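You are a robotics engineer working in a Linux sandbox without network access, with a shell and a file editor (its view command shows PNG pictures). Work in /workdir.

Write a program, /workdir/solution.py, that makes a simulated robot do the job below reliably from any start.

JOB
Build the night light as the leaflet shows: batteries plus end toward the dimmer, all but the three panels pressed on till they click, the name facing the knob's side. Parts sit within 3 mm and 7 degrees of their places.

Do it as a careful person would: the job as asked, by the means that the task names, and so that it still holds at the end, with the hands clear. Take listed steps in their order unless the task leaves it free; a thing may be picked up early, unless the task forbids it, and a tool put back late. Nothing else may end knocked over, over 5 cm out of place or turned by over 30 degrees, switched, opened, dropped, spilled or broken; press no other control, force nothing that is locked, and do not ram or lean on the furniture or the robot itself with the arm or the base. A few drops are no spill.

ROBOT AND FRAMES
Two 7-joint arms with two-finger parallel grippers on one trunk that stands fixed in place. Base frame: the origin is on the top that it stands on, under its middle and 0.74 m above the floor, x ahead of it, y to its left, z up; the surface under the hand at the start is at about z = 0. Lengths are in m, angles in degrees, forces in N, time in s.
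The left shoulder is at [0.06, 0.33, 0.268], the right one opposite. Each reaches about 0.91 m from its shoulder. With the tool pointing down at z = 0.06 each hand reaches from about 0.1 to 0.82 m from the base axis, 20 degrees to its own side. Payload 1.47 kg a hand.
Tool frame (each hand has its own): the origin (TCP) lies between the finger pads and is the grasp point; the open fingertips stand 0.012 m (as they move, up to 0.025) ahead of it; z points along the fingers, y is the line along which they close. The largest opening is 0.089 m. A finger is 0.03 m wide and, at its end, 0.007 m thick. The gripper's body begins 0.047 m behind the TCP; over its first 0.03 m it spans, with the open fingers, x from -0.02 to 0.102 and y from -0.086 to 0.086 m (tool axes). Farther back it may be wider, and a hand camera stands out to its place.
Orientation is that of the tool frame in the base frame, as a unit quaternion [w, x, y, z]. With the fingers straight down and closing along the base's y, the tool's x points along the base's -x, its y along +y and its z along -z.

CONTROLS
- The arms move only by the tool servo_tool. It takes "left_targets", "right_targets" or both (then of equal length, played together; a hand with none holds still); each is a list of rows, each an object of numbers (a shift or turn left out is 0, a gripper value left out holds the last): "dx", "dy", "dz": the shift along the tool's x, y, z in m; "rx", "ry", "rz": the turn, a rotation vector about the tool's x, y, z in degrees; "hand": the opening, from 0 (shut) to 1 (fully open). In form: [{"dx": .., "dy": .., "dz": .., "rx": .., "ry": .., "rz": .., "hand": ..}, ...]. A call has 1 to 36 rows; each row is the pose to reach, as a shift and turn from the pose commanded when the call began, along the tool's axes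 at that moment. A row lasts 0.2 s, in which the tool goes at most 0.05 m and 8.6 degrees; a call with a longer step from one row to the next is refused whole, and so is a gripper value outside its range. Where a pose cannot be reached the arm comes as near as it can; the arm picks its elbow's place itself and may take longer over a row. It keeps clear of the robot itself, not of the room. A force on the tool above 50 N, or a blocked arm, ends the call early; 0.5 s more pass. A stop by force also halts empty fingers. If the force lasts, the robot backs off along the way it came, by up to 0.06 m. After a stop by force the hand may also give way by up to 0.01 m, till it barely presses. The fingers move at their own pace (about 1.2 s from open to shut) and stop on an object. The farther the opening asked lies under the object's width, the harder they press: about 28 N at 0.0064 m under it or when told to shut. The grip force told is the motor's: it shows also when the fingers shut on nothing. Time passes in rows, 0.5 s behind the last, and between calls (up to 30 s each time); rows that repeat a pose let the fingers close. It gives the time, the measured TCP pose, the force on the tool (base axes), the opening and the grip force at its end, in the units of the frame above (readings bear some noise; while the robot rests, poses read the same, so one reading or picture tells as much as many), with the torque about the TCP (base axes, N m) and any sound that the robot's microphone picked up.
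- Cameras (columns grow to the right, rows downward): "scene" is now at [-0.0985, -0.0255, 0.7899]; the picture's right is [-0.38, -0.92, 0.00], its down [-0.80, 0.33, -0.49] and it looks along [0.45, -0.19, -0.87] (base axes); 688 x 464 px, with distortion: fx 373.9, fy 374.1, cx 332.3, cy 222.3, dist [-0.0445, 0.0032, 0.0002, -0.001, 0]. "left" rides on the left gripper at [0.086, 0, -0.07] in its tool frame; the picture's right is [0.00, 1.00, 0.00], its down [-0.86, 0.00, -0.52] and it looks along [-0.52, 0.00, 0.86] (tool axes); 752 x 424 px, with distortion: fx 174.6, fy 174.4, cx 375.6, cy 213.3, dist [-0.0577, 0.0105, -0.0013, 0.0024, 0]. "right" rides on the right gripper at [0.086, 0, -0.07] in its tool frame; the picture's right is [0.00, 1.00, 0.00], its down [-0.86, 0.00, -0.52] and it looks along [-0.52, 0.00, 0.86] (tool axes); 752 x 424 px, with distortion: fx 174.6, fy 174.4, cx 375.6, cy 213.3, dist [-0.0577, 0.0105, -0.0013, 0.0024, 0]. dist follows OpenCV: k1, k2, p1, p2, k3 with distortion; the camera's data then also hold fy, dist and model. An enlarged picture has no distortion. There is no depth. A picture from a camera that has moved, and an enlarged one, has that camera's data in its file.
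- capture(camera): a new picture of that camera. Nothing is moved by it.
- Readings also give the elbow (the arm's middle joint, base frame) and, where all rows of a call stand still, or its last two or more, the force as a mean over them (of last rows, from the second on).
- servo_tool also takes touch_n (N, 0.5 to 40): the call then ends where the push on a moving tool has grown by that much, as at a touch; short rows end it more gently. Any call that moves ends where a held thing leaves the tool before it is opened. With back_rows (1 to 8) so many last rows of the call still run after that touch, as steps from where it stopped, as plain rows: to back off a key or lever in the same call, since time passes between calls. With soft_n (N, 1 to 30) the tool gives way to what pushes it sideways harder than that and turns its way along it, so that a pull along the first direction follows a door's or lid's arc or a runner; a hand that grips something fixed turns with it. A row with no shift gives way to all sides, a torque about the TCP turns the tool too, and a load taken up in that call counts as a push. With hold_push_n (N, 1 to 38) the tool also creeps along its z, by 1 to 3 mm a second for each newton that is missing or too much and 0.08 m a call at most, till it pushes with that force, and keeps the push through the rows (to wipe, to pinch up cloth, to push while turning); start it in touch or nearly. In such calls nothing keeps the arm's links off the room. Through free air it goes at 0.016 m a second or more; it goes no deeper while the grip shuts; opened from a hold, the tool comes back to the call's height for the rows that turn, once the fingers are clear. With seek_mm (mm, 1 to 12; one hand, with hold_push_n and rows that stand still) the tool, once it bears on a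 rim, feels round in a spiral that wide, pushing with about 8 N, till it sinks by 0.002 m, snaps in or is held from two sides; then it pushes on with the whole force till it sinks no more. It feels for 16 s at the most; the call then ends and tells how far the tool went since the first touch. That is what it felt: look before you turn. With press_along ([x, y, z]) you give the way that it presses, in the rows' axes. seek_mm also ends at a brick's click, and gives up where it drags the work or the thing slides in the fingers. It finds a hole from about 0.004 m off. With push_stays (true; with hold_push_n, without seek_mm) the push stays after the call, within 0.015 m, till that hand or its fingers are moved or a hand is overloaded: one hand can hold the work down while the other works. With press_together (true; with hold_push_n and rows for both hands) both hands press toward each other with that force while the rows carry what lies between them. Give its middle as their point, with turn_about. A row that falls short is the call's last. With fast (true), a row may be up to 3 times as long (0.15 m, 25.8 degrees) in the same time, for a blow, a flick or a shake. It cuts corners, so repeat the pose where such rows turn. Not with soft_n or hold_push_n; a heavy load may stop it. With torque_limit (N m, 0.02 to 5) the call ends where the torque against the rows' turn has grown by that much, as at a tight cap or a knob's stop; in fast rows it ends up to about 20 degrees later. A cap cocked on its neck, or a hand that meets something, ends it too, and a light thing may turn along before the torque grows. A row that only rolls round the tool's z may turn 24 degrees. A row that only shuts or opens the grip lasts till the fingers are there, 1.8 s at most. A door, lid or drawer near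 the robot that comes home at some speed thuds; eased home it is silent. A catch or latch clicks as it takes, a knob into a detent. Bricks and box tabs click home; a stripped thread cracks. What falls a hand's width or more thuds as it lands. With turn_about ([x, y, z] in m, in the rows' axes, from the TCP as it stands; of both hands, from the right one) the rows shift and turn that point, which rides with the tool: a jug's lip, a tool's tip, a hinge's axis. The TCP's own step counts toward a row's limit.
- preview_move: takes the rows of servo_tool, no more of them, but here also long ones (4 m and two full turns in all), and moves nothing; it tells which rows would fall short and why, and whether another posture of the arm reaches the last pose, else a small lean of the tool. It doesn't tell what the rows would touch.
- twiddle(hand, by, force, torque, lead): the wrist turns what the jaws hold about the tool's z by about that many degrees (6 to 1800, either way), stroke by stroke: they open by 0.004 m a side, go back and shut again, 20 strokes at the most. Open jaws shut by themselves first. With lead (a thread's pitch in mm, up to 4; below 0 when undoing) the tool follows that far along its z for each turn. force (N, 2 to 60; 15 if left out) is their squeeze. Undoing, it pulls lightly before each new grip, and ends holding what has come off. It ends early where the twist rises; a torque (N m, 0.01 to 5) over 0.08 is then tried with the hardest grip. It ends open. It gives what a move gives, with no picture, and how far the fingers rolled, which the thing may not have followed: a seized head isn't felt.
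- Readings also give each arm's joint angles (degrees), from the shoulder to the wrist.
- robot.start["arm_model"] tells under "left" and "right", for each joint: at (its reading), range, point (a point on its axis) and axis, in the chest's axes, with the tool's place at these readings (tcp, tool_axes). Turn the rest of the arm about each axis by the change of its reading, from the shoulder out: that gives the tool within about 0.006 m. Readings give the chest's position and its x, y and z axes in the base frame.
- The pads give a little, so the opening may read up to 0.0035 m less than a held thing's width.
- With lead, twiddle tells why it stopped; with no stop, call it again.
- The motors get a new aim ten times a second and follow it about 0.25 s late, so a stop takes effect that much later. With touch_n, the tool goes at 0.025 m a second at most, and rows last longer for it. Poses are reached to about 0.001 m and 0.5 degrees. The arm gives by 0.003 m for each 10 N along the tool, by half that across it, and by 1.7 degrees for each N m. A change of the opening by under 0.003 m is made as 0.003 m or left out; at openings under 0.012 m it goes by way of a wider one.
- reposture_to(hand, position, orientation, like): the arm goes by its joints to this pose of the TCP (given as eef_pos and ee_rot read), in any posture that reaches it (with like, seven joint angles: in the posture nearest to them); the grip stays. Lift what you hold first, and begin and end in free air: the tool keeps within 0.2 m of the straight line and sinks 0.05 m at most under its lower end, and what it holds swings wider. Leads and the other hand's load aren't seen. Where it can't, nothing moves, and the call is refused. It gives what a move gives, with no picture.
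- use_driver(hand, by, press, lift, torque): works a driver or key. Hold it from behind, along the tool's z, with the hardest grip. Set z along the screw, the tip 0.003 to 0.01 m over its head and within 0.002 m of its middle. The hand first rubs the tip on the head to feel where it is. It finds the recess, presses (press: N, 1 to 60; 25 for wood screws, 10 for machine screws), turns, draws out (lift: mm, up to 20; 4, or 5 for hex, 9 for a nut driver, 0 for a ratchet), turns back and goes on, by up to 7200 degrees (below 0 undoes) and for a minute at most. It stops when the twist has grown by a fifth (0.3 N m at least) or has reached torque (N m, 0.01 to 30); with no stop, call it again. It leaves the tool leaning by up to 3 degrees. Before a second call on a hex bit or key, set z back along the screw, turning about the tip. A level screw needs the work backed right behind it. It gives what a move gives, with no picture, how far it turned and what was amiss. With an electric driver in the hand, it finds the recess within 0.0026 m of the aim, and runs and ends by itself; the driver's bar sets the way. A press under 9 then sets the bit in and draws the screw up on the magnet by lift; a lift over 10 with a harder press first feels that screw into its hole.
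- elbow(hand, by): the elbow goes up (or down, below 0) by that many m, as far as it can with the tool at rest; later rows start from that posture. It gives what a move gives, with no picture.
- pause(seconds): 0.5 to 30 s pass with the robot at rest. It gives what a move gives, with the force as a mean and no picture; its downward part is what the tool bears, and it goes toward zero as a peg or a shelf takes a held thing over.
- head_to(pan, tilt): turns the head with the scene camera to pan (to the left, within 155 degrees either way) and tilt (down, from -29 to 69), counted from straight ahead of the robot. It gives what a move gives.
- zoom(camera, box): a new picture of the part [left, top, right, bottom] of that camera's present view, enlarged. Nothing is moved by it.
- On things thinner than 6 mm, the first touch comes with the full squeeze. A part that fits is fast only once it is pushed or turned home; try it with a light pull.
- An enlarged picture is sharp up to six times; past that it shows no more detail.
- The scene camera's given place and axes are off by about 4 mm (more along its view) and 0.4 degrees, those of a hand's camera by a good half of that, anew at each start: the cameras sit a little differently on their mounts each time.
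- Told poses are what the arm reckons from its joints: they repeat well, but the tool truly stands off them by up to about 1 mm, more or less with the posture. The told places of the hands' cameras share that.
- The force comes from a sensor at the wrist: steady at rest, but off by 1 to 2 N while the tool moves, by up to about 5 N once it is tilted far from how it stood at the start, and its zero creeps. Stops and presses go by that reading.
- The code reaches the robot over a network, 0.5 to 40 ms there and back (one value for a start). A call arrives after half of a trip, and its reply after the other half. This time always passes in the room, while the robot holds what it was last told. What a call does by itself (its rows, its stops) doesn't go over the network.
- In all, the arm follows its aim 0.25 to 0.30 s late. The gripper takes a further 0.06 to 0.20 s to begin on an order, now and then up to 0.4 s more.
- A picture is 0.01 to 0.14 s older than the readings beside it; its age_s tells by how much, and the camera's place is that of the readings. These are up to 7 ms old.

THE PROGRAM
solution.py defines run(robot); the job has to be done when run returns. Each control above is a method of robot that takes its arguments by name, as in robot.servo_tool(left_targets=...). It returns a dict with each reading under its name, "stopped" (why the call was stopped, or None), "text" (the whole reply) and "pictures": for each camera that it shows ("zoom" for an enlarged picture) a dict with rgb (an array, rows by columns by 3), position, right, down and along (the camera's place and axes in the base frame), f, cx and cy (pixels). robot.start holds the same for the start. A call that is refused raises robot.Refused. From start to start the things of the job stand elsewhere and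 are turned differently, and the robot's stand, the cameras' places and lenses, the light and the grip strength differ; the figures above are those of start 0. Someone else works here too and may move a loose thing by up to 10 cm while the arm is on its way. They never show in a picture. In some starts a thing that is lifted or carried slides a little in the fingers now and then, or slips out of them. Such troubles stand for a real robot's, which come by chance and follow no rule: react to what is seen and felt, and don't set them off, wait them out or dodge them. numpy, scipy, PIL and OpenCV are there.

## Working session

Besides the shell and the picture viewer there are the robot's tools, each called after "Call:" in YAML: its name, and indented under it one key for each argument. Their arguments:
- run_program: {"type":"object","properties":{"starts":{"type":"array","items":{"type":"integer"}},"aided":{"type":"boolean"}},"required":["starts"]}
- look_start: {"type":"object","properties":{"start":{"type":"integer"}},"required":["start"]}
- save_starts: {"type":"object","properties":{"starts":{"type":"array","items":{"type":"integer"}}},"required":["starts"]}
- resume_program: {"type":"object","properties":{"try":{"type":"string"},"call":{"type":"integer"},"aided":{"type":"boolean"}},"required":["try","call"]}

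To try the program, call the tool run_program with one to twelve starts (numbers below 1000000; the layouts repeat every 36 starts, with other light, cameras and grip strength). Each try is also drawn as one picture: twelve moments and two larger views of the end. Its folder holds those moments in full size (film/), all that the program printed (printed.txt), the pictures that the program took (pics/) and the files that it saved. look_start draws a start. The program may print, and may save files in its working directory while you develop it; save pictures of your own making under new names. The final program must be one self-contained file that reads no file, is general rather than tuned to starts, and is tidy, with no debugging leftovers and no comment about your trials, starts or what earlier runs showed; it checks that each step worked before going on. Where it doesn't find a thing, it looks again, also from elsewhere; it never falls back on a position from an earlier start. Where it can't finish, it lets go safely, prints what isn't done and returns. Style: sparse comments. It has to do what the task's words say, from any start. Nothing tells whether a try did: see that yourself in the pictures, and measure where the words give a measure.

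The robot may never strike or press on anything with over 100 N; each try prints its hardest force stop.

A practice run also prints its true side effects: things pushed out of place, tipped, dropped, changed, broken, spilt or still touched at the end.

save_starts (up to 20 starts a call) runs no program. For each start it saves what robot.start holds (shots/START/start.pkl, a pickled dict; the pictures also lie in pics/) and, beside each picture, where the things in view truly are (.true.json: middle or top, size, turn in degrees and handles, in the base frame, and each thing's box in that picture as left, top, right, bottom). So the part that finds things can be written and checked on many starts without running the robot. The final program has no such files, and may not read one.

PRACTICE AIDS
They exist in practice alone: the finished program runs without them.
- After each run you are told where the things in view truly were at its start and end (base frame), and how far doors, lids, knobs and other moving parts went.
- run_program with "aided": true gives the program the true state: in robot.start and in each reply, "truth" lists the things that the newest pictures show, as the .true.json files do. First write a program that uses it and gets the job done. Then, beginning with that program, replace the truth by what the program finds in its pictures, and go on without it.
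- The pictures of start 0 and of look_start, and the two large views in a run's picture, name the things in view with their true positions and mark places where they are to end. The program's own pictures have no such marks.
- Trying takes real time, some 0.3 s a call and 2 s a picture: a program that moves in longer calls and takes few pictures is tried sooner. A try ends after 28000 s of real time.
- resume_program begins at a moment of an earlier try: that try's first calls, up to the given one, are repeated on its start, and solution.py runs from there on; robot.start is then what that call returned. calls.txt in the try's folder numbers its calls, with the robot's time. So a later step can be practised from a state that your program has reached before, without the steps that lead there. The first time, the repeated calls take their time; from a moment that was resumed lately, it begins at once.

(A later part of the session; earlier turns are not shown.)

View /workdir/runs/043_start408/film.png

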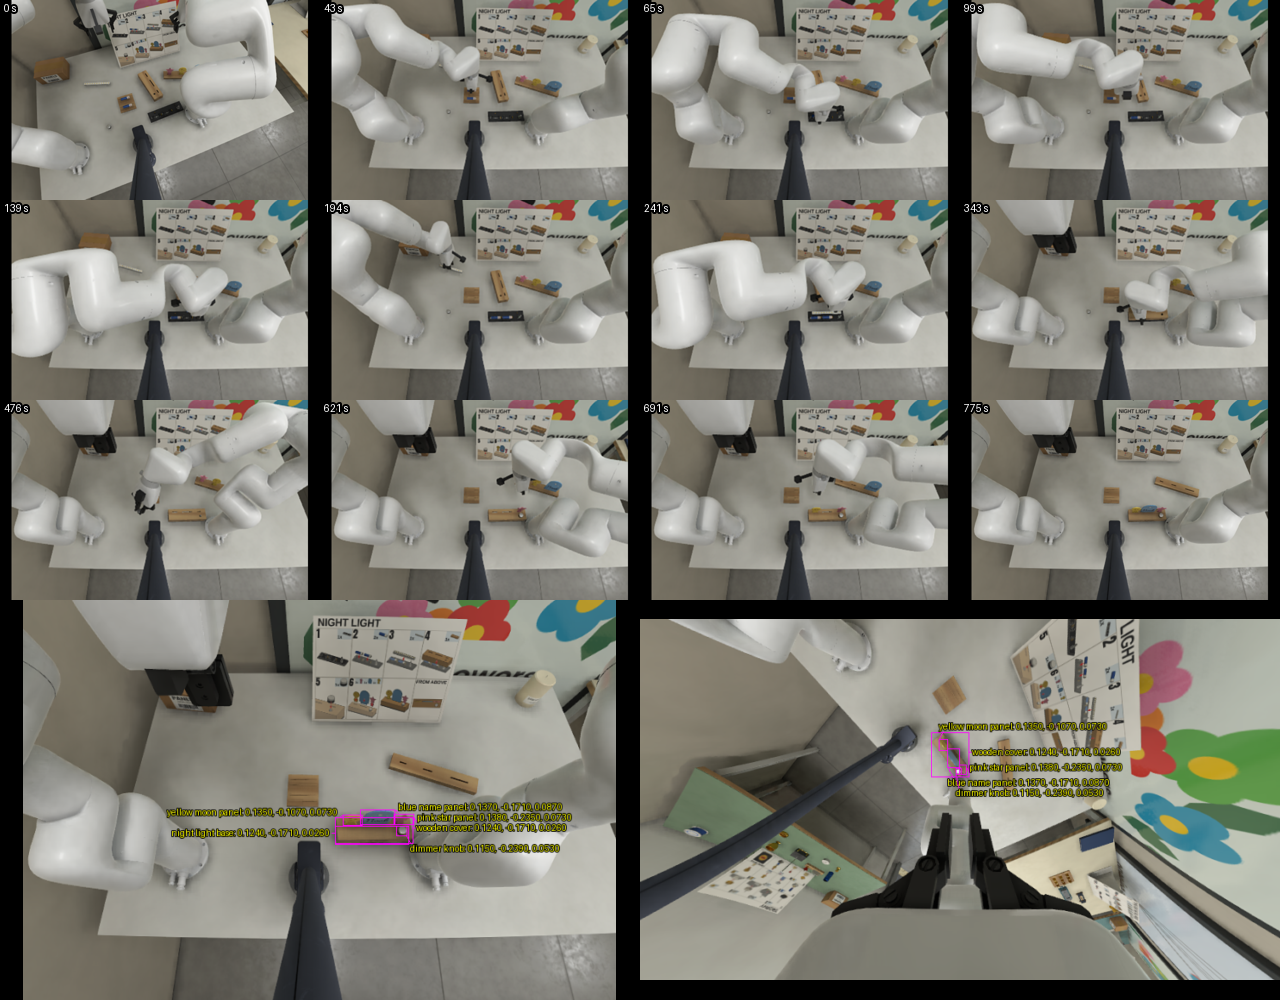

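View /workdir/runs/043_start410/film.png

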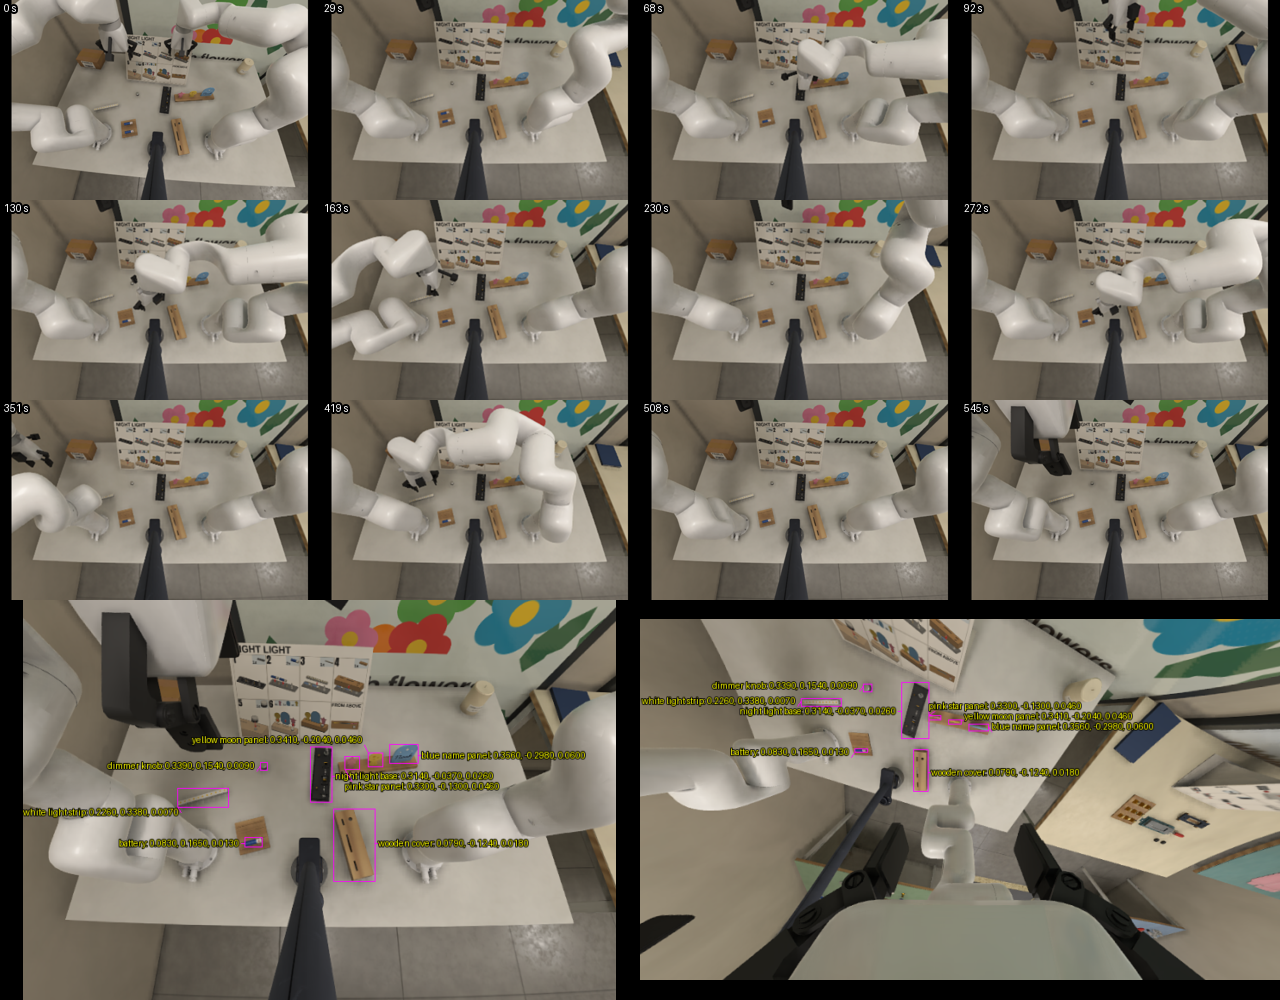

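```bash
cd /workdir && cat src/k_job.py
```

```text
# ---------------------------------------------------------------- the job

GIVE = 0.5 * MM
# Where a hand may look from: x, y toward its own side, and the way that its camera faces.
VANTAGES = ((0.3, 0.56, 180), (0.3, 0.08, 180), (0.3, 0.4, 0), (0.28, 0.05, 0), (0.36, 0.3, 180))


def nudges(crosswise):
    """In mm along and across the base: where a part is tried in turn, spread out along the base or else across it."""
    spots = itertools.product(1.2 * np.arange(-4, 5), 0.8 * np.arange(-6, 7))
    return sorted(spots, key=lambda xy: 2.5 * abs(xy[0]) + abs(xy[1]) if crosswise else abs(xy[0]) + 1.2 * xy[1] ** 2)


class Job:
    def __init__(self, robot):
        self.body = Body(robot)
        self.room, self.eyes = self.body.room, Eyes(self.body)
        self.finder, self.planner = Finder(self.eyes), Planner(self.room)
        self.hand = self.column = self.grasp = self.origin = None
        self.clicks = self.tries = self.misses = 0

    # ---- getting about

    def park(self, hand, *also):
        balls = np.vstack([self.room.standing(other(hand)), *also])
        self.body.travel(hand, self.room.rest_for(hand, balls)[0])

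    def go(self, column):
        """Takes a hand to the top of its column, with the other arm out of the way."""
        hand, partner = column.hand, other(column.hand)
        if not self.room.load[hand]:
            self.body.grip(hand, min(column.opening, self.room.opening[hand]))
        rest, gap = self.room.rest_for(partner, np.vstack([column.balls, self.room.standing(hand)]))
        if gap < LEAST_ROOM or self.room.way(partner, rest) is None:
            rest = self.room.rest_for(partner, column.balls)[0]
            self.park(hand, self.room.swept(partner, rest, self.room.opening[partner], self.room.load[partner]))
        self.body.travel(partner, rest)
        self.body.travel(hand, column.posture)
        self.column = column

    def guarded(self, hand, target):
        if self.body.slide(hand, target, touch=7):
            raise Trouble(f"the {hand} hand met something")

    def step_aside(self, hand, name, reaches=(0.085, 0.06), low=0.0):
        """Moves sideways for a better view of a thing, where the hand can also go lower; returns the step and that depth."""
        tool, points = self.body.tool[hand], apply(self.room.poses[name], balls_round(name)[:, :3])
        options = [(self.eyes.sight(hand, tool, points) / 2 - 0.2, np.zeros(3), 0.0)]
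        for depth, reach, yaw in itertools.product({low, low / 2, 0.0}, reaches, range(0, 360, 45)):
            step = reach * turn("z", yaw) @ unit(tool[:3, 1] * (1, 1, 0))
            stops = [frame(step) @ tool, frame(step - depth * UP) @ tool]
            sight, gap = min(self.eyes.sight(hand, stop, points) for stop in stops), self.room.straight(hand, *stops)
            cost = 0.2 * np.sin(np.radians(yaw)) ** 2 + 3 * abs(reach - reaches[0]) + 3 * (low - depth)
            options.append(gap > LEAST_ROOM and (min(sight, 0.7) + 2 * min(gap, ENOUGH_ROOM) - cost, step, depth))
        _, step, depth = best_of(options)
        if step.any():
            self.guarded(hand, frame(step) @ tool)
        return step, depth

    def rise(self, hand):
        """Straight up to the travel height, and clear of what stands near."""
        balls = self.room.standing(hand)[len(self.room.arms[hand].ball_link):]
        height = self.room.travel_height(self.body.tool[hand][:3, 3]) - np.min(balls[:, 2] - balls[:, 3])
        if height > 0.008:
            self.body.nudge(hand, height * UP)

    def bear_down(self, hand, aim, force, depth, till_click=False):
        """Lowers the tool in steps, by depth at most, till it pushes with force, and eases off again.
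        Returns how far over aim it got, or None if it met nothing."""
        start, zero, clicks = self.body.tool[hand][2, 3], self.body.force[hand], self.body.clicks
        # The arm gives askew, so a straight push has to be aimed a little toward its shoulder.
        inward = unit((self.room.arms[hand].shoulder - self.body.tool[hand][:3, 3]) * (1, 1, 0))
        foot = self.room.load[hand][1][:, 3] if self.room.load[hand] else (0, 0, 0, 1)
        strain, felt = np.zeros(3), np.zeros(3)
        for _ in range(50):
            if felt[2] < 2:
                step, strain = -2.2 * MM * UP, np.zeros(3)
            else:
                step = min(force + 1.5 - felt[2], 7) * GIVE * (0.4 * inward - UP)
            if np.linalg.norm(felt) < 1.3:
                step[:2] += 0.7 * (aim - self.body.tool[hand])[:2] @ foot
            elif np.linalg.norm(felt[:2]) > 1.2:
                step[:2] += GIVE / 2 * felt[:2]
            self.body.nudge(hand, step)
            strain, felt = strain + step, self.body.force[hand] - zero
            log('     down', np.round((self.body.tool[hand] - aim)[:3, 3] @ levelled(aim, 0)[:3, :3] * 1e3, 1), np.round(felt @ levelled(aim, 0)[:3, :3], 1), self.body.clicks, level=1.5)
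            if felt[2] >= force or start - self.body.tool[hand][2, 3] > depth or till_click and self.body.clicks > clicks:
                break
        height = self.body.tool[hand][2, 3] - aim[2, 3]
        log('   rests at', round(height * 1e3, 1), round(felt[2], 1))
        if felt[2] > 2:
            self.body.nudge(hand, -strain * min(1, felt[2] * GIVE / -strain[2]), step=0.006)
        return height if felt[2] > 2 else None

    # ---- finding

    def survey(self):
        views = [self.eyes.view(camera, picture) for camera, picture in self.eyes.lens.items()]
        self.room.poses["table"] = find_table(views)
        self.room.poses["leaflet"] = candidates(views, "leaflet", (0.25, 0.85, -0.6, 0.6), yaws=range(-150, -25, 2))[0][1]
        self.finder.missing.update(THINGS)

    def search(self, needed):
        """Looks for what is missing with the scene camera, then with the hands' cameras."""
        free = [hand for hand in HANDS if not self.room.load[hand]]
        for hand in HANDS:
            self.park(hand)
        for hand in free:
            self.body.grip(hand, FULL_OPENING)
            if hand not in self.eyes.calibrated:
                self.eyes.calibrate(hand)
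        if self.room.is_covered():
            self.finder.missing.discard("base")
        self.finder.take_stock(self.eyes.overview())
        for (x, y, yaw), hand in itertools.product(VANTAGES, reversed(free)):
            if not self.finder.missing & {"base", *ORDER}:
                break
            tool = pointing_down((x, y * np.sign(self.room.arms[hand].shoulder[1]), 0.27), yaw)
            column = self.room.column(hand, tool, 0, FULL_OPENING)
            if column:
                self.go(column)
                ground = apply(tool, list(itertools.product((-0.25, 0.12), (-0.25, 0.25), [0.27])))
                self.finder.take_stock([self.eyes.zoom_on(hand, ground)])
        for name in self.finder.missing & {*ORDER}:
            self.finder.lose(name)
        if self.finder.missing & needed:
            raise Trouble(f"the {min(self.finder.missing & needed)} is not found")

    def look_round(self, middle, reach, height):
        """Views of a place from up to three sides."""
        views = []
        for side in (0, 120, 240):
            hands = sorted(HANDS, key=lambda hand: hand != (self.column and self.column.hand))
            tools = [pointing_down(middle + turn("z", yaw) @ (-back, 0, height), yaw)
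                     for back in (0.05, 0.14) for yaw in (side, side + 35, side - 35)]
            columns = (self.room.column(hand, tool, 0, FULL_OPENING) for hand in hands for tool in tools)
            column = next(filter(None, columns), None)
            if column:
                self.go(column)
                self.body.grip(column.hand, FULL_OPENING)
                views.append(self.eyes.zoom_on(column.hand, middle + np.vstack([np.eye(3), -np.eye(3)]) * (reach, reach, 0.06)))
        return views

    def examine(self, name):
        """Finds out how an upset part lies. A panel may turn out to be in its slot."""
        middle = middle_of(name, self.room.poses[name])
        height = max(self.room.travel_height(middle) + 0.025, 0.21 if name in PLAIN else 0.17)
        views = self.look_round(middle * (1, 1, 0) + 0.02 * UP, 0.1 + BULK[name][0][1].max(), height)
        if not views:
            self.finder.miss(name)
        self.finder.make_out(views, name)
        if name in PANELS and name not in self.finder.upset:
            seats = [self.room.seat(name) @ flat(0, 0, 0, yaw) for yaw in (0, 180)[:1 + (name != "name")]]
            if any(np.all(np.less(gap_between(seat, self.room.poses[name]), (2 * MM, 4))) for seat in seats):
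                self.room.built.append(name)
                self.room.done.append(name)

    # ---- handling

    def holds(self):
        return max(self.grasp.width - 4 * MM, 1.5 * MM) < self.room.opening[self.hand] < self.grasp.width + 2.5 * MM

    def held(self):
        """The grasp as it is now."""
        return self.grasp._replace(pose=inv(self.room.load[self.hand][1]))

    def shove(self, name):
        """Drags a part that can't be taken into the open, under the shut fingertips."""
        pose = self.room.poses[name]
        way = not holder_of(name, pose) and not self.room.is_seated(name, pose) and self.planner.to_shove(name)
        if not way:
            raise Trouble(f"no hand can take the {name}")
        column, aim, step = way
        log('plan', name, 'shove', 0, step, round(lean_of(aim)))
        self.go(column)
        self.body.grip(column.hand, 0)
        self.finder.upset.add(name)
        self.guarded(column.hand, raised(aim, 0.016))
        self.bear_down(column.hand, aim, 2, 0.024)
        self.body.nudge(column.hand, -4 * GIVE * UP)
        self.body.nudge(column.hand, step, step=0.005, touch=12)
        self.room.poses[name] = frame(step) @ pose
        self.rise(column.hand)

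    def pick(self, name):
        plan = self.misses < 3 and self.planner.to_fetch(name)
        if not plan and any(self.room.barred.values()):
            self.room.unbar()
            plan = self.misses < 3 and self.planner.to_fetch(name)
        if not plan:
            self.misses = 0
            return self.shove(name)
        hand, grasp, poses = plan.column.hand, plan.grasp, self.room.poses
        log('plan', name, hand, round(plan.merit * 1e3, 1), grasp.pose[:3, 3] * 1e3, round(lean_of(grasp.pose)))
        self.hand, self.grasp, self.misses = hand, grasp, self.misses + 1
        self.go(plan.column)
        if hand not in self.eyes.calibrated:
            self.body.grip(hand, FULL_OPENING)
            self.eyes.calibrate(hand)
        self.body.grip(hand, grasp.entry)
        if name in GAUGED or not stands(name, poses[name]):
            self.step_aside(hand, name)
        views = [self.finder.spot(hand, name)]
        pose = self.room.poses[name]
        self.guarded(hand, raised(pose @ grasp.pose, self.room.climb(name, pose)))
        tips = np.min(apply(pose @ grasp.pose, finger_balls(grasp.entry)[:, :3])[:, 2]) - 0.004
        self.guarded(hand, raised(pose @ grasp.pose, corners_of(name, pose)[:, 2].max() + 0.018 - tips))
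        views.append(self.eyes.zoom_on(hand, corners_of(name, pose, 0.008)))
        self.finder.measure_lying(views, name)
        report('near', self, name)
        pose = self.room.poses[name]
        for back in (0.012 + 0.035 * abs((pose @ grasp.pose)[2, 1]), 0.003):
            self.guarded(hand, pose @ grasp.pose @ frame((0, 0, -back)))
        # The corner of a slanted finger may just reach the table.
        if self.body.slide(hand, pose @ grasp.pose, touch=7):
            self.body.nudge(hand, 1.5 * MM * UP)
        self.body.grip(hand, 0)
        log('   grip', self.room.opening[hand])
        if not self.holds():
            self.body.grip(hand, grasp.entry)
            raise Trouble(f"the fingers missed the {name}")
        slack = untwist(inv(self.body.tool[hand]) @ pose @ grasp.pose) * (1, 0, 1, 0, 1, 0)
        self.room.load[hand] = name, twist(slack) @ inv(grasp.pose)
        self.origin, self.tries, self.misses = self.room.poses.pop(name), 0, 0
        self.body.nudge(hand, 0.016 * UP, step=0.008)
        self.rise(hand)

    def let_go(self, pose):
        hand = self.hand
        self.room.poses[self.room.load[hand][0]], self.room.load[hand] = pose, None
        self.body.grip(hand, self.grasp.release)
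        self.body.shift(hand, frame((0, 0, -0.012)), step=0.006)

    def to_put(self, place):
        return self.planner.to_put(self.room.load[self.hand][0], self.hand, self.held(), place)

    def set_down(self, places):
        """Sets the part on the first of places that it can be brought to."""
        name, hand = self.room.load[self.hand][0], self.hand
        place = next(filter(self.to_put, places), None)
        if place is None:
            self.room.unbar()
            raise Trouble(f"the {name} can be set down nowhere")
        put = self.to_put(place)
        log('set down', name, stage_of(name, place), place[:3, 3].round(3))
        target = place @ put.twin @ self.held().pose
        self.go(put.column)
        self.guarded(hand, raised(target, 0.016))
        self.bear_down(hand, target, 3, 0.024)
        self.let_go(settled(name, place @ put.twin))
        self.rise(hand)

    def look_close(self, name):
        hand, anchor, seat = self.hand, self.room.anchor, self.room.seat(name)
        points = np.vstack([corners_of(anchor, self.room.poses[anchor], 0.004),
                            corners_of(name, self.body.tool[hand] @ self.room.load[hand][1], 0.004)])
        reach = 0.1 if name in ("cover", "strip") else 0.055
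        view = self.eyes.zoom_on(hand, apply(seat, np.clip(apply(inv(seat), points), (-reach, -1, -1), (reach, 1, 1))))
        self.finder.measure_load(hand, view)
        self.finder.measure_anchor(view, 1.5, 0.3)
        report('close', self, anchor)

    def gauge(self, name, target):
        """Feels how low the part hangs in the fingers by setting it on the cover beside its seat."""
        hand, seat = self.hand, self.room.seat(name)
        spots = [(-30, 0, -1), (0, 24, -1), (19, 0, -1)] if name == "knob" else [(0, 8, 12), (0, -8, 12)]
        aims = [frame(seat[:3, :3] @ spot * MM) @ target for spot in spots]
        aim = max(aims, key=lambda aim: min(self.room.gap_at(hand, aim), 0.008))
        self.guarded(hand, raised(aim, 0.018))
        lower = self.bear_down(hand, aim, 2.5, 0.024)
        if lower is None:
            raise Trouble(f"the {name} has not met the cover")
        tool = self.body.tool[hand]
        self.room.load[hand] = name, inv(tool) @ raised(tool @ self.room.load[hand][1], -lower)
        self.body.nudge(hand, 0.014 * UP)

    def insert(self, name, target, over):
        """Lowers the part from so far over its seat, trying round about where it meets a rim. True if it went in."""
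        hand, part, seat, self.clicks = self.hand, HANDLING[name], self.room.seat(name), self.body.clicks
        # A hand that slants across the base sees badly how far off things are in that direction.
        crosswise = abs(target[:3, 2] @ seat[:3, 1]) > 0.45
        for nudge in nudges(crosswise)[:35 if name in PANELS and (crosswise or self.tries > 1) else 11]:
            aim = frame(seat[:3, :2] @ nudge * MM) @ target
            self.guarded(hand, raised(aim, over))
            height = self.bear_down(hand, aim, 6, over + (0.009 if name in PANELS else 0.004))
            if height is None:
                break
            if height < part.rests * MM or self.body.clicks > self.clicks:
                return True
            over = max(height, part.meets * MM) + 0.005
            self.body.nudge(hand, (over + 0.003 - height) * UP)
        return False

    def place(self, name):
        """One try at bringing the held part into its seat."""
        hand, part = self.hand, HANDLING[name]
        if self.grasp.final:
            self.finder.measure_load(hand)
        put = self.to_put(self.room.seat(name))
        if not put or self.tries >= 2 and name not in PANELS:
            return self.set_down(self.planner.stopovers(name, self.origin, self.to_put))

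        def target(height=0.0):
            return raised(self.room.seat(name) @ put.twin @ self.held().pose, height)

        self.go(put.column)
        step, near = np.zeros(3), (part.meets + 24) * MM
        if name == "cover":
            step, depth = self.step_aside(hand, "base", (0.105, 0.085, 0.13), TRAVEL_HEIGHT - 0.064)
            near = self.room.climb(name, self.room.seat(name)) - depth
        self.finder.measure_anchor(self.finder.spot(hand, self.room.anchor), 2, 1)
        self.tries += 1
        self.guarded(hand, frame(step) @ target(near))
        self.look_close(name)
        if not self.holds():
            raise Trouble(f"the {name} has left the fingers")
        if name in GAUGED:
            self.gauge(name, target())
        elif step.any():
            self.guarded(hand, frame(step) @ target(near))
        over = near if name == "cover" else (part.meets + 11) * MM
        if not self.insert(name, target(), over):
            raise Trouble(f"the {name} has not gone in")
        self.let_go(self.room.seat(name) @ put.twin)
        if name != "name" or put.twin[1, 1] > 0:
            self.room.built.append(name)
        self.tries = 0
        self.rise(hand)

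    def press(self, name):
        """Presses the part home with the shut fingertips."""
        plan, rests = self.planner.to_press(name), HANDLING[name].rests * MM
        if not plan:
            raise Trouble(f"no hand reaches the {name} to press it")
        hand = plan.column.hand
        self.go(plan.column)
        self.finder.confirm(hand, [name])
        self.body.grip(hand, 0)
        aim = self.room.seat(name) @ plan.grasp.pose
        for height in (0.012, 0.003):
            self.guarded(hand, raised(aim, rests + height))
        height = self.bear_down(hand, aim, 46, rests + 0.0065, till_click=True)
        self.body.nudge(hand, 0.01 * UP)
        self.rise(hand)
        self.tries += 1
        if self.body.clicks == self.clicks:
            if self.tries < 2:
                raise Trouble(f"the {name} has not clicked")
            if height is None or height > 2 * MM:
                self.finder.take_back(name)
                raise Trouble(f"the {name} sits askew")
            print(f"The {name} is pressed fully down, but no click was heard.")

    def advance(self, name):
        """Takes the next step with this part."""
        needed = {self.room.anchor, name}
        if self.finder.missing & needed:
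            self.search(needed)
        elif any(self.room.load.values()):
            self.place(name)
        elif name in self.finder.upset:
            self.examine(name)
        elif name not in self.room.built:
            self.pick(name)
        else:
            if name in PANELS:
                self.step_aside(self.hand, name)
                self.finder.confirm(self.hand, [part for part in self.room.built if part in PANELS])
            elif self.body.clicks == self.clicks:
                self.press(name)
            self.room.done.append(name)

    def recover(self):
        """Takes the hands up. A load that is gone is first looked for under the place where it left the fingers."""
        self.body.call("pause", seconds=1.5)
        if any(self.room.load.values()) and not self.holds():
            (name, load), self.room.load[self.hand] = self.room.load[self.hand], None
            self.room.poses[name] = levelled(frame(middle_of(name, self.body.tool[self.hand] @ load)), 0)
            self.finder.upset.add(name)
        for hand in HANDS:
            with contextlib.suppress(Trouble):
                self.rise(hand)

    def give_up(self):
        """Sets down what is held: on a free place, else where it came from, else where the hand is."""
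        for _ in range(3):
            if not any(self.room.load.values()):
                return
            name, load = self.room.load[self.hand]
            try:
                places = [self.planner.free_places(name, stage) for stage in (0, stage_of(name, self.origin))]
                self.set_down(itertools.chain(*places, [self.origin]))
            except Trouble:
                self.recover()
        if any(self.room.load.values()):
            self.body.nudge(self.hand, -self.body.tool[self.hand][2, 3] * UP, step=0.005, touch=4)
            self.let_go(self.body.tool[self.hand] @ load)
            self.rise(self.hand)

    def rethink(self, name):
        """Has the last posture avoided and, with empty hands, the work looked for afresh."""
        if not any(self.room.load.values()):
            self.finder.missing.update({name} & set(self.room.poses) - set(self.room.built), [self.room.anchor])
        if self.column:
            self.room.barred[self.column.hand].append(self.column.posture)

    def fit_in(self, name):
        troubles, self.misses = [], 0
        self.room.unbar()
        for _ in range(60):
            empty = not any(self.room.load.values())
            try:
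                self.advance(name)
                if name in self.room.done:
                    return True
                if empty and any(self.room.load.values()):
                    troubles = []
            except MISHAPS as trouble:
                troubles.append(str(trouble))
                print(f"Trouble: {trouble}.")
                self.recover()
                if troubles.count(str(trouble)) >= 5:
                    break
                if troubles.count(str(trouble)) >= 2:
                    self.rethink(name)
        self.give_up()
        return False

    def build(self):
        self.survey()
        for name in ORDER + 2 * PANELS:
            fitted = name in self.room.done or self.fit_in(name)
            if not fitted and name not in PANELS and not self.fit_in(name):
                return


def run(robot):
    job = Job(robot)
    for step in (job.build, job.give_up, *(functools.partial(job.park, hand) for hand in HANDS * 2)):
        try:
            step()
        except MISHAPS as trouble:
            print(f"Trouble: {trouble}.")
    undone = [name for name in ORDER if name not in job.room.done]
    print(f"Not done: {', '.join(undone)}." if undone else "The night light is built.")
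```

```bash
cd /workdir && cat src/e_room.py src/f_body.py; ls runs/043_start410/pics | head -40; ls runs/043_start410/film
```

```text
# ---------------------------------------------------------------- planning free ways

LEAST_ROOM, ENOUGH_ROOM, TRAVEL_HEIGHT = 0.004, 0.02, 0.13
# The robot itself refuses to come closer than this to its other arm and to the same arm.
ARMS_APART, LINKS_APART = 0.018, 0.01
Column = namedtuple("Column", "merit hand posture opening balls")


def other(hand):
    return HANDS[1 - HANDS.index(hand)]


def balls_round(name):
    """Balls that cover a part, in its own frame."""
    pose, half = BULK[name][0]
    cell = max(2 * half.min(), 0.012)
    counts = np.ceil(2 * half / cell - 0.1).astype(int)
    grid = itertools.product(*[((np.arange(n) + 0.5) / n * 2 - 1) * h for n, h in zip(counts, half)])
    centres = apply(pose, list(grid))
    return np.c_[centres, np.full(len(centres), 0.85 * np.linalg.norm(half / counts))]


def ball_gaps(centres, radii, other_centres, other_radii):
    """For each posture, the least gap between two sets of balls."""
    squares = dots(centres, centres)[..., None] + dots(other_centres, other_centres)[..., None, :]
    squares = squares - 2 * centres @ np.swapaxes(other_centres, -1, -2)
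    return (np.sqrt(np.maximum(squares, 0)) - radii[:, None] - other_radii).min((1, 2))


def box_gaps(centres, radii, boxes):
    gaps = np.full(len(centres), 1.0)
    for pose, half in boxes:
        out = np.abs(apply(inv(pose), centres)) - half
        distance = np.linalg.norm(np.maximum(out, 0), axis=-1) + np.minimum(out.max(-1), 0)
        gaps = np.minimum(gaps, (distance - radii).min(1))
    return gaps


def folded(heading, lean):
    return np.radians((heading, lean, 0, 45 - lean / 2, 0, 135 - lean / 2, 0))


def awkwardness(q):
    degrees = np.degrees(np.abs(q))
    near_limits = (12 * np.maximum(degrees[:, 6] - 156, 0) + 12 * np.maximum(degrees[:, 3] - 170, 0)
                   + 6 * np.maximum(-np.degrees(q[:, 1]) - 60, 0))
    return (degrees[:, 2] + 2 * degrees[:, 4] + near_limits + 100 * (q[:, 5] < 0.1)) / 100


class Room:
    """What stands where, as far as it is known, and how clear of it an arm can move."""

    def __init__(self, arms):
        self.arms = arms
        self.poses, self.posture, self.opening = {}, {}, {}
        self.built, self.done = ["base"], []
        self.load = dict.fromkeys(HANDS)
        self.barred = {hand: [] for hand in HANDS}
        self.random = np.random.default_rng(0)

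    @property
    def anchor(self):
        """The part by which the night light is seen."""
        return "cover" if "cover" in self.built else "base"

    def seat(self, name):
        return self.poses["base"] @ SEATS[name]

    def is_seated(self, name, pose):
        """Whether a part in that pose is about where it, or its like, belongs."""
        return any(gap_between(pose, self.seat(like))[0] < 0.012 for like in ORDER if SOLIDS[like] is SOLIDS[name])

    def lies_over(self, pose, name):
        return name in self.poses and np.all(np.abs(apply(inv(self.poses[name]), pose[:3, 3])[:2]) < BULK[name][0][1][:2])

    def is_covered(self):
        """Whether the cover lies loose on the base and hides it."""
        return self.anchor == "base" and "cover" in self.poses and self.lies_over(self.poses["cover"], "base")

    def is_cornered(self, pose):
        """Whether that place is behind a wall or among what stands in the table's far corners."""
        table = [(self.poses["table"] @ place, half) for place, half in BULK["table"]]
        return box_gaps(pose[None, None, :3, 3], 0.0, table)[0] <= 0

    def riders(self, name):
        """What moves along with a thing: the rest of the night light, or a holder and all in it."""
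        if name == self.anchor:
            return [rider for rider in self.built if rider != name]
        holder = name in self.poses and holder_of(name, self.poses[name])
        return [rider for rider, pose in self.poses.items()
                if holder and rider != name and holder in (rider, holder_of(rider, pose))]

    def note(self, name, pose):
        if name == self.anchor:
            self.poses.update({rider: pose @ inv(SEATS[name]) @ SEATS[rider] for rider in self.riders(name)})
        elif self.riders(name) and holder_of(name, pose) and gap_between(pose, self.poses[name])[1] < 30:
            move = pose @ inv(self.poses[name])
            self.poses.update({rider: move @ self.poses[rider] for rider in self.riders(name)})
        self.poses[name] = pose

    @contextlib.contextmanager
    def without(self, name):
        known = self.poses
        self.poses = {rest: pose for rest, pose in known.items() if rest != name}
        try:
            yield
        finally:
            self.poses = known

    def boxes(self, ignore=()):
        return [(pose @ piece[0], piece[1]) for name, pose in self.poses.items() for piece in BULK[name]
                if name not in ignore or piece is SHAFT]

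    def travel_height(self, point):
        """How high a hand and its load have to be to get away from over point."""
        tops = [corners_of(name, pose)[:, 2].max() + 0.02 for name, pose in self.poses.items()
                if name in ORDER and np.linalg.norm((middle_of(name, pose) - point)[:2]) < 0.12]
        return max([TRAVEL_HEIGHT, *tops])

    def climb(self, name, pose):
        """How far a part has to be raised from there to travel."""
        with self.without(name):
            return max(self.travel_height(middle_of(name, pose)) - corners_of(name, pose)[:, 2].min(), 0.04)

    @staticmethod
    def hand_bulk(opening, load):
        balls = [hand_balls(opening), finger_balls(opening)]
        if load:
            part = balls_round(load[0])
            balls.append(np.c_[apply(load[1], part[:, :3]), part[:, 3]])
        return np.vstack(balls)

    def bulk(self, hand, q, opening, load):
        """The centres for each posture, the radii and the link of all balls of an arm; 8 is the fingers and load."""
        arm, balls = self.arms[hand], self.hand_bulk(opening, load)
        tool = arm.tool_at(q)
        carried = balls[:, :3] @ np.swapaxes(tool[:, :3, :3], 1, 2) + tool[:, None, :3, 3]
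        link = np.where(np.arange(len(balls)) < len(hand_balls(opening)), 7, 8)
        return (np.concatenate([arm.balls(q), carried], 1), np.r_[arm.ball_radius, balls[:, 3]],
                np.r_[arm.ball_link, link])

    def swept(self, hand, q, opening, load):
        centres, radii, _ = self.bulk(hand, q, opening, load)
        return np.c_[np.vstack(centres), np.tile(radii, len(centres))]

    def standing(self, hand, load=True):
        return self.swept(hand, self.posture[hand], self.opening[hand], load and self.load[hand])

    def clearance(self, hand, q, opening, load=None, touching=None, alone=False, floor=0.0):
        """The least gap for each posture. With touching, the fingers may meet the table and those things."""
        centres, radii, link = self.bulk(hand, q, opening, load)
        robot = np.vstack([MAST_BALLS, self.standing(other(hand))[:3 if alone else None] + (0, 0, 0, ARMS_APART)])
        body, tips = (link > 1) & (link < 8), link == 8
        gaps = [ball_gaps(centres[:, link > 0], radii[link > 0], robot[:, :3], robot[:, 3]),
                box_gaps(centres[:, body], radii[body], self.boxes()),
                box_gaps(centres[:, tips], radii[tips], self.boxes(touching or ())) + (0.0055 if touching else 0),
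                (centres[..., 2] - radii)[:, body if touching else link > 1].min(1) - floor]
        for far, near in ((link >= 5, link <= 2), (link >= 7, link <= 4), (link == 4, link <= 1)):
            gaps.append(ball_gaps(centres[:, far], radii[far], centres[:, near], radii[near]) - LINKS_APART)
        return np.min(gaps, 0)

    def apart(self, hand, a, b):
        """The farthest that any part of the arm lies from its like in another posture."""
        centres = self.bulk(hand, np.array([a, b]), self.opening[hand], None)[0]
        return np.linalg.norm(centres[0] - centres[1], axis=1).max()

    def unbar(self):
        self.barred = {hand: [] for hand in HANDS}

    def is_barred(self, hand, q):
        return any(np.abs(q - barred).max() < 0.2 for barred in self.barred[hand])

    def easy_postures(self, hand, tool):
        q = self.arms[hand].postures(tool)
        cost = awkwardness(q)
        order = np.argsort(cost)
        order = order[cost[order] < 2.2]
        return q[np.r_[order[:2], order[2::3]][:9]]

    def posture_near(self, hand, tool, q):
        found = self.arms[hand].postures(tool, q[6] + np.radians(np.r_[-12:-2, -2:2:0.2, 2:13]))
        steps = found - q
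        # With the upper arm upright, its first and third joints may make up for each other.
        steps[:, 2] += steps[:, 0]
        steps[:, 0] *= min(0.25 + 2 * abs(q[1]), 1)
        costs = np.abs(steps) @ (0.5, 1, 0.3, 1, 1, 1, 2)
        return found[costs.argmin()] if len(found) and np.abs(steps[costs.argmin()]).max() < 1.0 else None

    def rest_postures(self, hand):
        """Postures with the hand high over its own shoulder."""
        inward = -90 * np.sign(self.arms[hand].shoulder[1]) * self.arms[hand].sense
        return np.array([folded(inward + swing, lean) for swing in (0, 35, -35, 70, -70)
                         for lean in (-20, -44, -8, 10) if swing <= 0 or lean <= -20])

    def rest_for(self, hand, balls):
        """The rest posture that leaves those balls the most room, and that room."""
        q = self.rest_postures(hand)
        centres, radii, _ = self.bulk(hand, q, self.opening[hand], self.load[hand])
        gaps = np.minimum(ball_gaps(centres, radii, balls[:, :3], balls[:, 3] + ARMS_APART),
                          self.clearance(hand, q, self.opening[hand], self.load[hand], alone=True))
        gaps -= [0.02 * self.is_barred(hand, posture) for posture in q]
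        best = np.argmax(np.minimum(gaps, 0.04) - 0.002 * np.abs(q - self.posture[hand]) @ JOINT_REACH)
        return q[best], gaps[best]

    def column(self, hand, tool, height, opening, load=None, touching=None):
        """The best way to come straight down to tool from that much higher, or None."""
        q = self.easy_postures(hand, tool)
        if not len(q):
            return None
        gaps = self.clearance(hand, q, opening, None, touching, alone=True)
        merits = np.minimum(gaps, ENOUGH_ROOM) - 0.004 * awkwardness(q) - 0.0005 * np.abs(q - self.posture[hand]) @ JOINT_REACH
        for i in np.argsort(-merits)[:3]:
            line = [q[i]]
            for share in (0.5, 1.0) if height else ():
                line.append(None if line[-1] is None else self.posture_near(hand, raised(tool, share * height), line[-1]))
            if gaps[i] < LEAST_ROOM or line[-1] is None or self.is_barred(hand, line[-1]):
                continue
            line = np.array(line)
            balls = self.swept(hand, line, opening, load)
            gap = min(self.rest_for(other(hand), balls)[1], *self.clearance(hand, line[-1], opening, load, alone=True),
                      *self.clearance(hand, line, opening, None, touching, alone=True))
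            if gap >= LEAST_ROOM:
                return Column(merits[i] - max(min(gaps[i], ENOUGH_ROOM) - gap, 0), hand, line[-1], opening, balls)
        return None

    def straight(self, hand, *tools):
        """The least gap on straight lines from where the tool is through tools."""
        line, here = [self.posture[hand]], self.arms[hand].tool_at(self.posture[hand])[0]
        for start, end in zip((here, *tools), tools):
            for share in (1 / 3, 2 / 3, 1):
                line.append(self.posture_near(hand, start @ twist(share * untwist(inv(start) @ end)), line[-1]))
                if line[-1] is None:
                    return -1.0
        return self.clearance(hand, np.array(line[1:]), self.opening[hand], self.load[hand]).min()

    def gap_at(self, hand, tool):
        """The least gap, but for the load, with the tool at a pose nearby."""
        q = self.posture_near(hand, tool, self.posture[hand])
        return -1.0 if q is None else self.clearance(hand, q[None], self.opening[hand], touching=self.built)[0]

    def gaps_aloft(self, hand, q):
        return self.clearance(hand, q, self.opening[hand], self.load[hand], floor=TRAVEL_HEIGHT - 0.045)

    def way(self, hand, goal):
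        """Postures to pass on the way to goal, or None."""
        start, gaps = self.posture[hand], functools.partial(self.gaps_aloft, hand)
        ends = gaps(np.array([start, goal]))
        for margin in (0.03, 0.015, 0.005) if ends[1] > 0 else ():
            def free(a, b):
                q = np.linspace(a, b, int(np.abs(b - a) @ JOINT_REACH / 0.025) + 2)
                slack = [gap - 0.002 + 0.12 * np.abs(q - end) @ JOINT_REACH for end, gap in zip((start, goal), ends)]
                return np.all(gaps(q) >= np.minimum(margin, np.minimum(*slack)))

            if free(start, goal):
                return [goal]
            for extra in (0, 40, 70):
                found = self.search(self.waypoints(hand, start, goal, extra, margin), free)
                if found:
                    return found
        return None

    def waypoints(self, hand, start, goal, extra, margin):
        """Start and goal, raised and folded postures over them, and so many random ones."""
        nodes = [start, goal]
        for q in (start, goal):
            tool = self.arms[hand].tool_at(q)[0]
            lifted = [self.posture_near(hand, raised(tool, height), q) for height in (0.05, 0.12, 0.22)]
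            heading = np.clip(np.degrees(q[0] + q[2]), -165, 165)
            nodes += [posture for posture in lifted if posture is not None] + [folded(heading, -20), folded(heading, 0)]
        q = self.random.uniform(np.minimum(start, goal) - 0.5, np.maximum(start, goal) + 0.5, (160, 7))
        q[:, 1], q[:, 3] = self.random.uniform((-0.9, 0.8), (0.8, 2.8), (160, 2)).T
        q[:, 2], q[:, 4], q[:, 5], q[:, 6] = 0, 0, np.pi - q[:, 1] - q[:, 3], np.clip(q[:, 6], -2.8, 2.8)
        q[::2] = start + self.random.uniform(0, 1, (80, 1)) * (goal - start) + self.random.normal(0, 0.35, (80, 7))
        low, high = self.arms[hand].range.T
        q = np.vstack([self.rest_postures(hand)[:1], q[np.all((q > low + 0.1) & (q < high - 0.1), 1)]])
        return np.vstack([nodes, q[self.gaps_aloft(hand, q) > margin + 0.005][:extra + 1]])

    @staticmethod
    def search(nodes, free):
        """The shortest free way from the first node to the second; its legs are checked as they are needed."""
        lengths, checked = np.abs(nodes[:, None] - nodes) @ JOINT_REACH + 0.1, set()
        for _ in range(120):
            before = shortest_path(lengths, indices=0, return_predecessors=True)[1]
            if before[1] < 0:
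                break
            route = [1]
            while route[0]:
                route.insert(0, before[route[0]])
            for a, b in zip(route, route[1:]):
                if (a, b) not in checked and not free(nodes[a], nodes[b]):
                    lengths[a, b] = lengths[b, a] = 0
                    break
                checked.add((a, b))
            else:
                return list(nodes[route[1:]])
        return None


# ---------------------------------------------------------------- moving and taking pictures

ROW_KEYS = ("dx", "dy", "dz", "rx", "ry", "rz")
FULL_OPENING = 0.089


class Trouble(Exception):
    """A step did not go as it should."""


# A picture that shows too little can also end a step in the arithmetic.
MISHAPS = (Trouble, ArithmeticError, LookupError, ValueError, cv2.error)


def camera_pose(picture):
    axes = np.c_[picture["right"], picture["down"], picture["along"]]
    return frame(picture["position"], Rotation.from_matrix(axes).as_matrix())


class Body:
    """The robot's controls. Every reading is passed on to the room."""

    def __init__(self, robot):
        start = robot.start
        self.robot = robot
        self.room = Room({hand: Arm(start["arm_model"][hand], np.array(start["chest position"])) for hand in HANDS})
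        self.tool, self.force, self.clicks, self.at_rest = {}, {}, 0, True
        self.read(start)

    def read(self, reply):
        for hand in HANDS:
            w, *xyz = reply[f"{hand}_ee_rot"]
            self.tool[hand] = frame(reply[f"{hand}_eef_pos"], Rotation.from_quat([*xyz, w]).as_matrix())
            self.force[hand] = np.array(reply[f"{hand}_ft_force"])
            self.room.posture[hand] = np.radians(reply[f"{hand}_joint angles"])
            self.room.opening[hand] = reply[f"{hand}_opening"]

    def call(self, control, **arguments):
        try:
            reply = getattr(self.robot, control)(**arguments)
        except self.robot.Refused as refusal:
            raise Trouble(f"{control} was refused: {refusal}") from None
        heard = str(reply.get("heard", ""))
        self.clicks += "snap" in heard or "click" in heard
        if "left_eef_pos" in reply:
            self.read(reply)
            self.at_rest = control == "pause"
        return reply

    def shift(self, hand, change, step=0.03, touch=None):
        """Moves the tool straight by change, given in its own frame. True if a touch ended the move."""
        total = untwist(change)
        total[3:] = np.degrees(total[3:])
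        count = int(max(np.linalg.norm(total[:3]) / step, np.linalg.norm(total[3:]) / 7) + 1)
        if count > 36:
            half = twist(untwist(change) / 2)
            return self.shift(hand, half, step, touch) or self.shift(hand, inv(half) @ change, step, touch)
        rows = [dict(zip(ROW_KEYS, map(float, total * (i + 1) / count))) for i in range(count)]
        reply = self.call("servo_tool", **{f"{hand}_targets": rows}, **({"touch_n": touch} if touch else {}))
        if "out of reach" in reply["text"]:
            raise Trouble(f"the {hand} hand fell short")
        if reply["stopped"] and not (touch and "as was asked" in reply["stopped"]):
            raise Trouble(reply["stopped"])
        return bool(reply["stopped"])

    def slide(self, hand, target, step=0.03, touch=None):
        return self.shift(hand, inv(self.tool[hand]) @ target, step, touch)

    def nudge(self, hand, offset, step=0.03, touch=None):
        return self.shift(hand, frame(offset @ self.tool[hand][:3, :3]), step, touch)

    def grip(self, hand, opening):
        if abs(opening - self.room.opening[hand]) > 1.5 * MM:
            self.call("servo_tool", **{f"{hand}_targets": [{"hand": float(min(opening / FULL_OPENING, 1.0))}]})

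    def reposture(self, hand, q, halvings=2):
        tool = self.room.arms[hand].tool_at(q)[0]
        x, y, z, w = Rotation.from_matrix(tool[:3, :3]).as_quat().tolist()
        try:
            reply = self.call("reposture_to", hand=hand, position=tool[:3, 3].tolist(),
                              orientation=[w, x, y, z], like=np.degrees(q).tolist())
        except Trouble:
            if not halvings:
                raise
            self.reposture(hand, (self.room.posture[hand] + q) / 2, halvings - 1)
            return self.reposture(hand, q, halvings - 1)
        if reply["stopped"]:
            raise Trouble(reply["stopped"])
        if self.room.apart(hand, q, self.room.posture[hand]) > 0.08:
            raise Trouble(f"the {hand} arm took another posture")

    def steps_to(self, hand, q):
        """The postures to stop at on the way to q. A load goes in short steps, so that it is not flung away if it falls."""
        start, load = self.room.posture[hand], self.room.load[hand]
        count = np.max(np.abs(q - start) / (1, 1, 1, 1, 1, 1, 2))
        if load:
            path = [middle_of(load[0], tool @ load[1])[:2] for tool in self.room.arms[hand].tool_at(np.linspace(start, q, 9))]
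            count = max(count, 8 * np.linalg.norm(np.diff(path, axis=0), axis=1).max() / (0.04 if load[0] in ROUND else 0.055))
        return np.linspace(start, q, int(count) + 2)[1:]

    def travel(self, hand, goal):
        """Takes the arm to a posture by a free way; one that can't be reached is not planned again."""
        if self.room.apart(hand, goal, self.room.posture[hand]) < 0.004:
            return
        self.room.barred[hand].append(goal)
        way = self.room.way(hand, goal)
        if way is None:
            raise Trouble(f"the {hand} arm has no free way")
        for node in way:
            for q in self.steps_to(hand, node):
                self.reposture(hand, q)
        self.room.barred[hand].pop()

    def picture(self, control, **arguments):
        if not self.at_rest:
            self.call("pause", seconds=0.5)
        return self.call(control, **arguments)["pictures"]
000_left.json
000_left.png
000_right.json
000_right.png
000_scene.json
000_scene.png
008_zoom.json
008_zoom.png
009_zoom.json
009_zoom.png
012_scene.json
012_scene.png
013_zoom.json
013_zoom.png
014_zoom.json
014_zoom.png
015_zoom.json
015_zoom.png
016_zoom.json
016_zoom.png
017_zoom.json
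017_zoom.png
018_zoom.json
018_zoom.png
027_zoom.json
027_zoom.png
032_zoom.json
032_zoom.png
041_zoom.json
041_zoom.png
061_zoom.json
061_zoom.png
067_zoom.json
067_zoom.png
072_zoom.json
072_zoom.png
081_scene.json
081_scene.png
082_zoom.json
082_zoom.png
00_0s.png
01_29s.png
02_68s.png
03_92s.png
04_130s.png
05_163s.png
06_230s.png
07_272s.png
08_351s.png
09_419s.png
10_508s.png
11_545s.png
```

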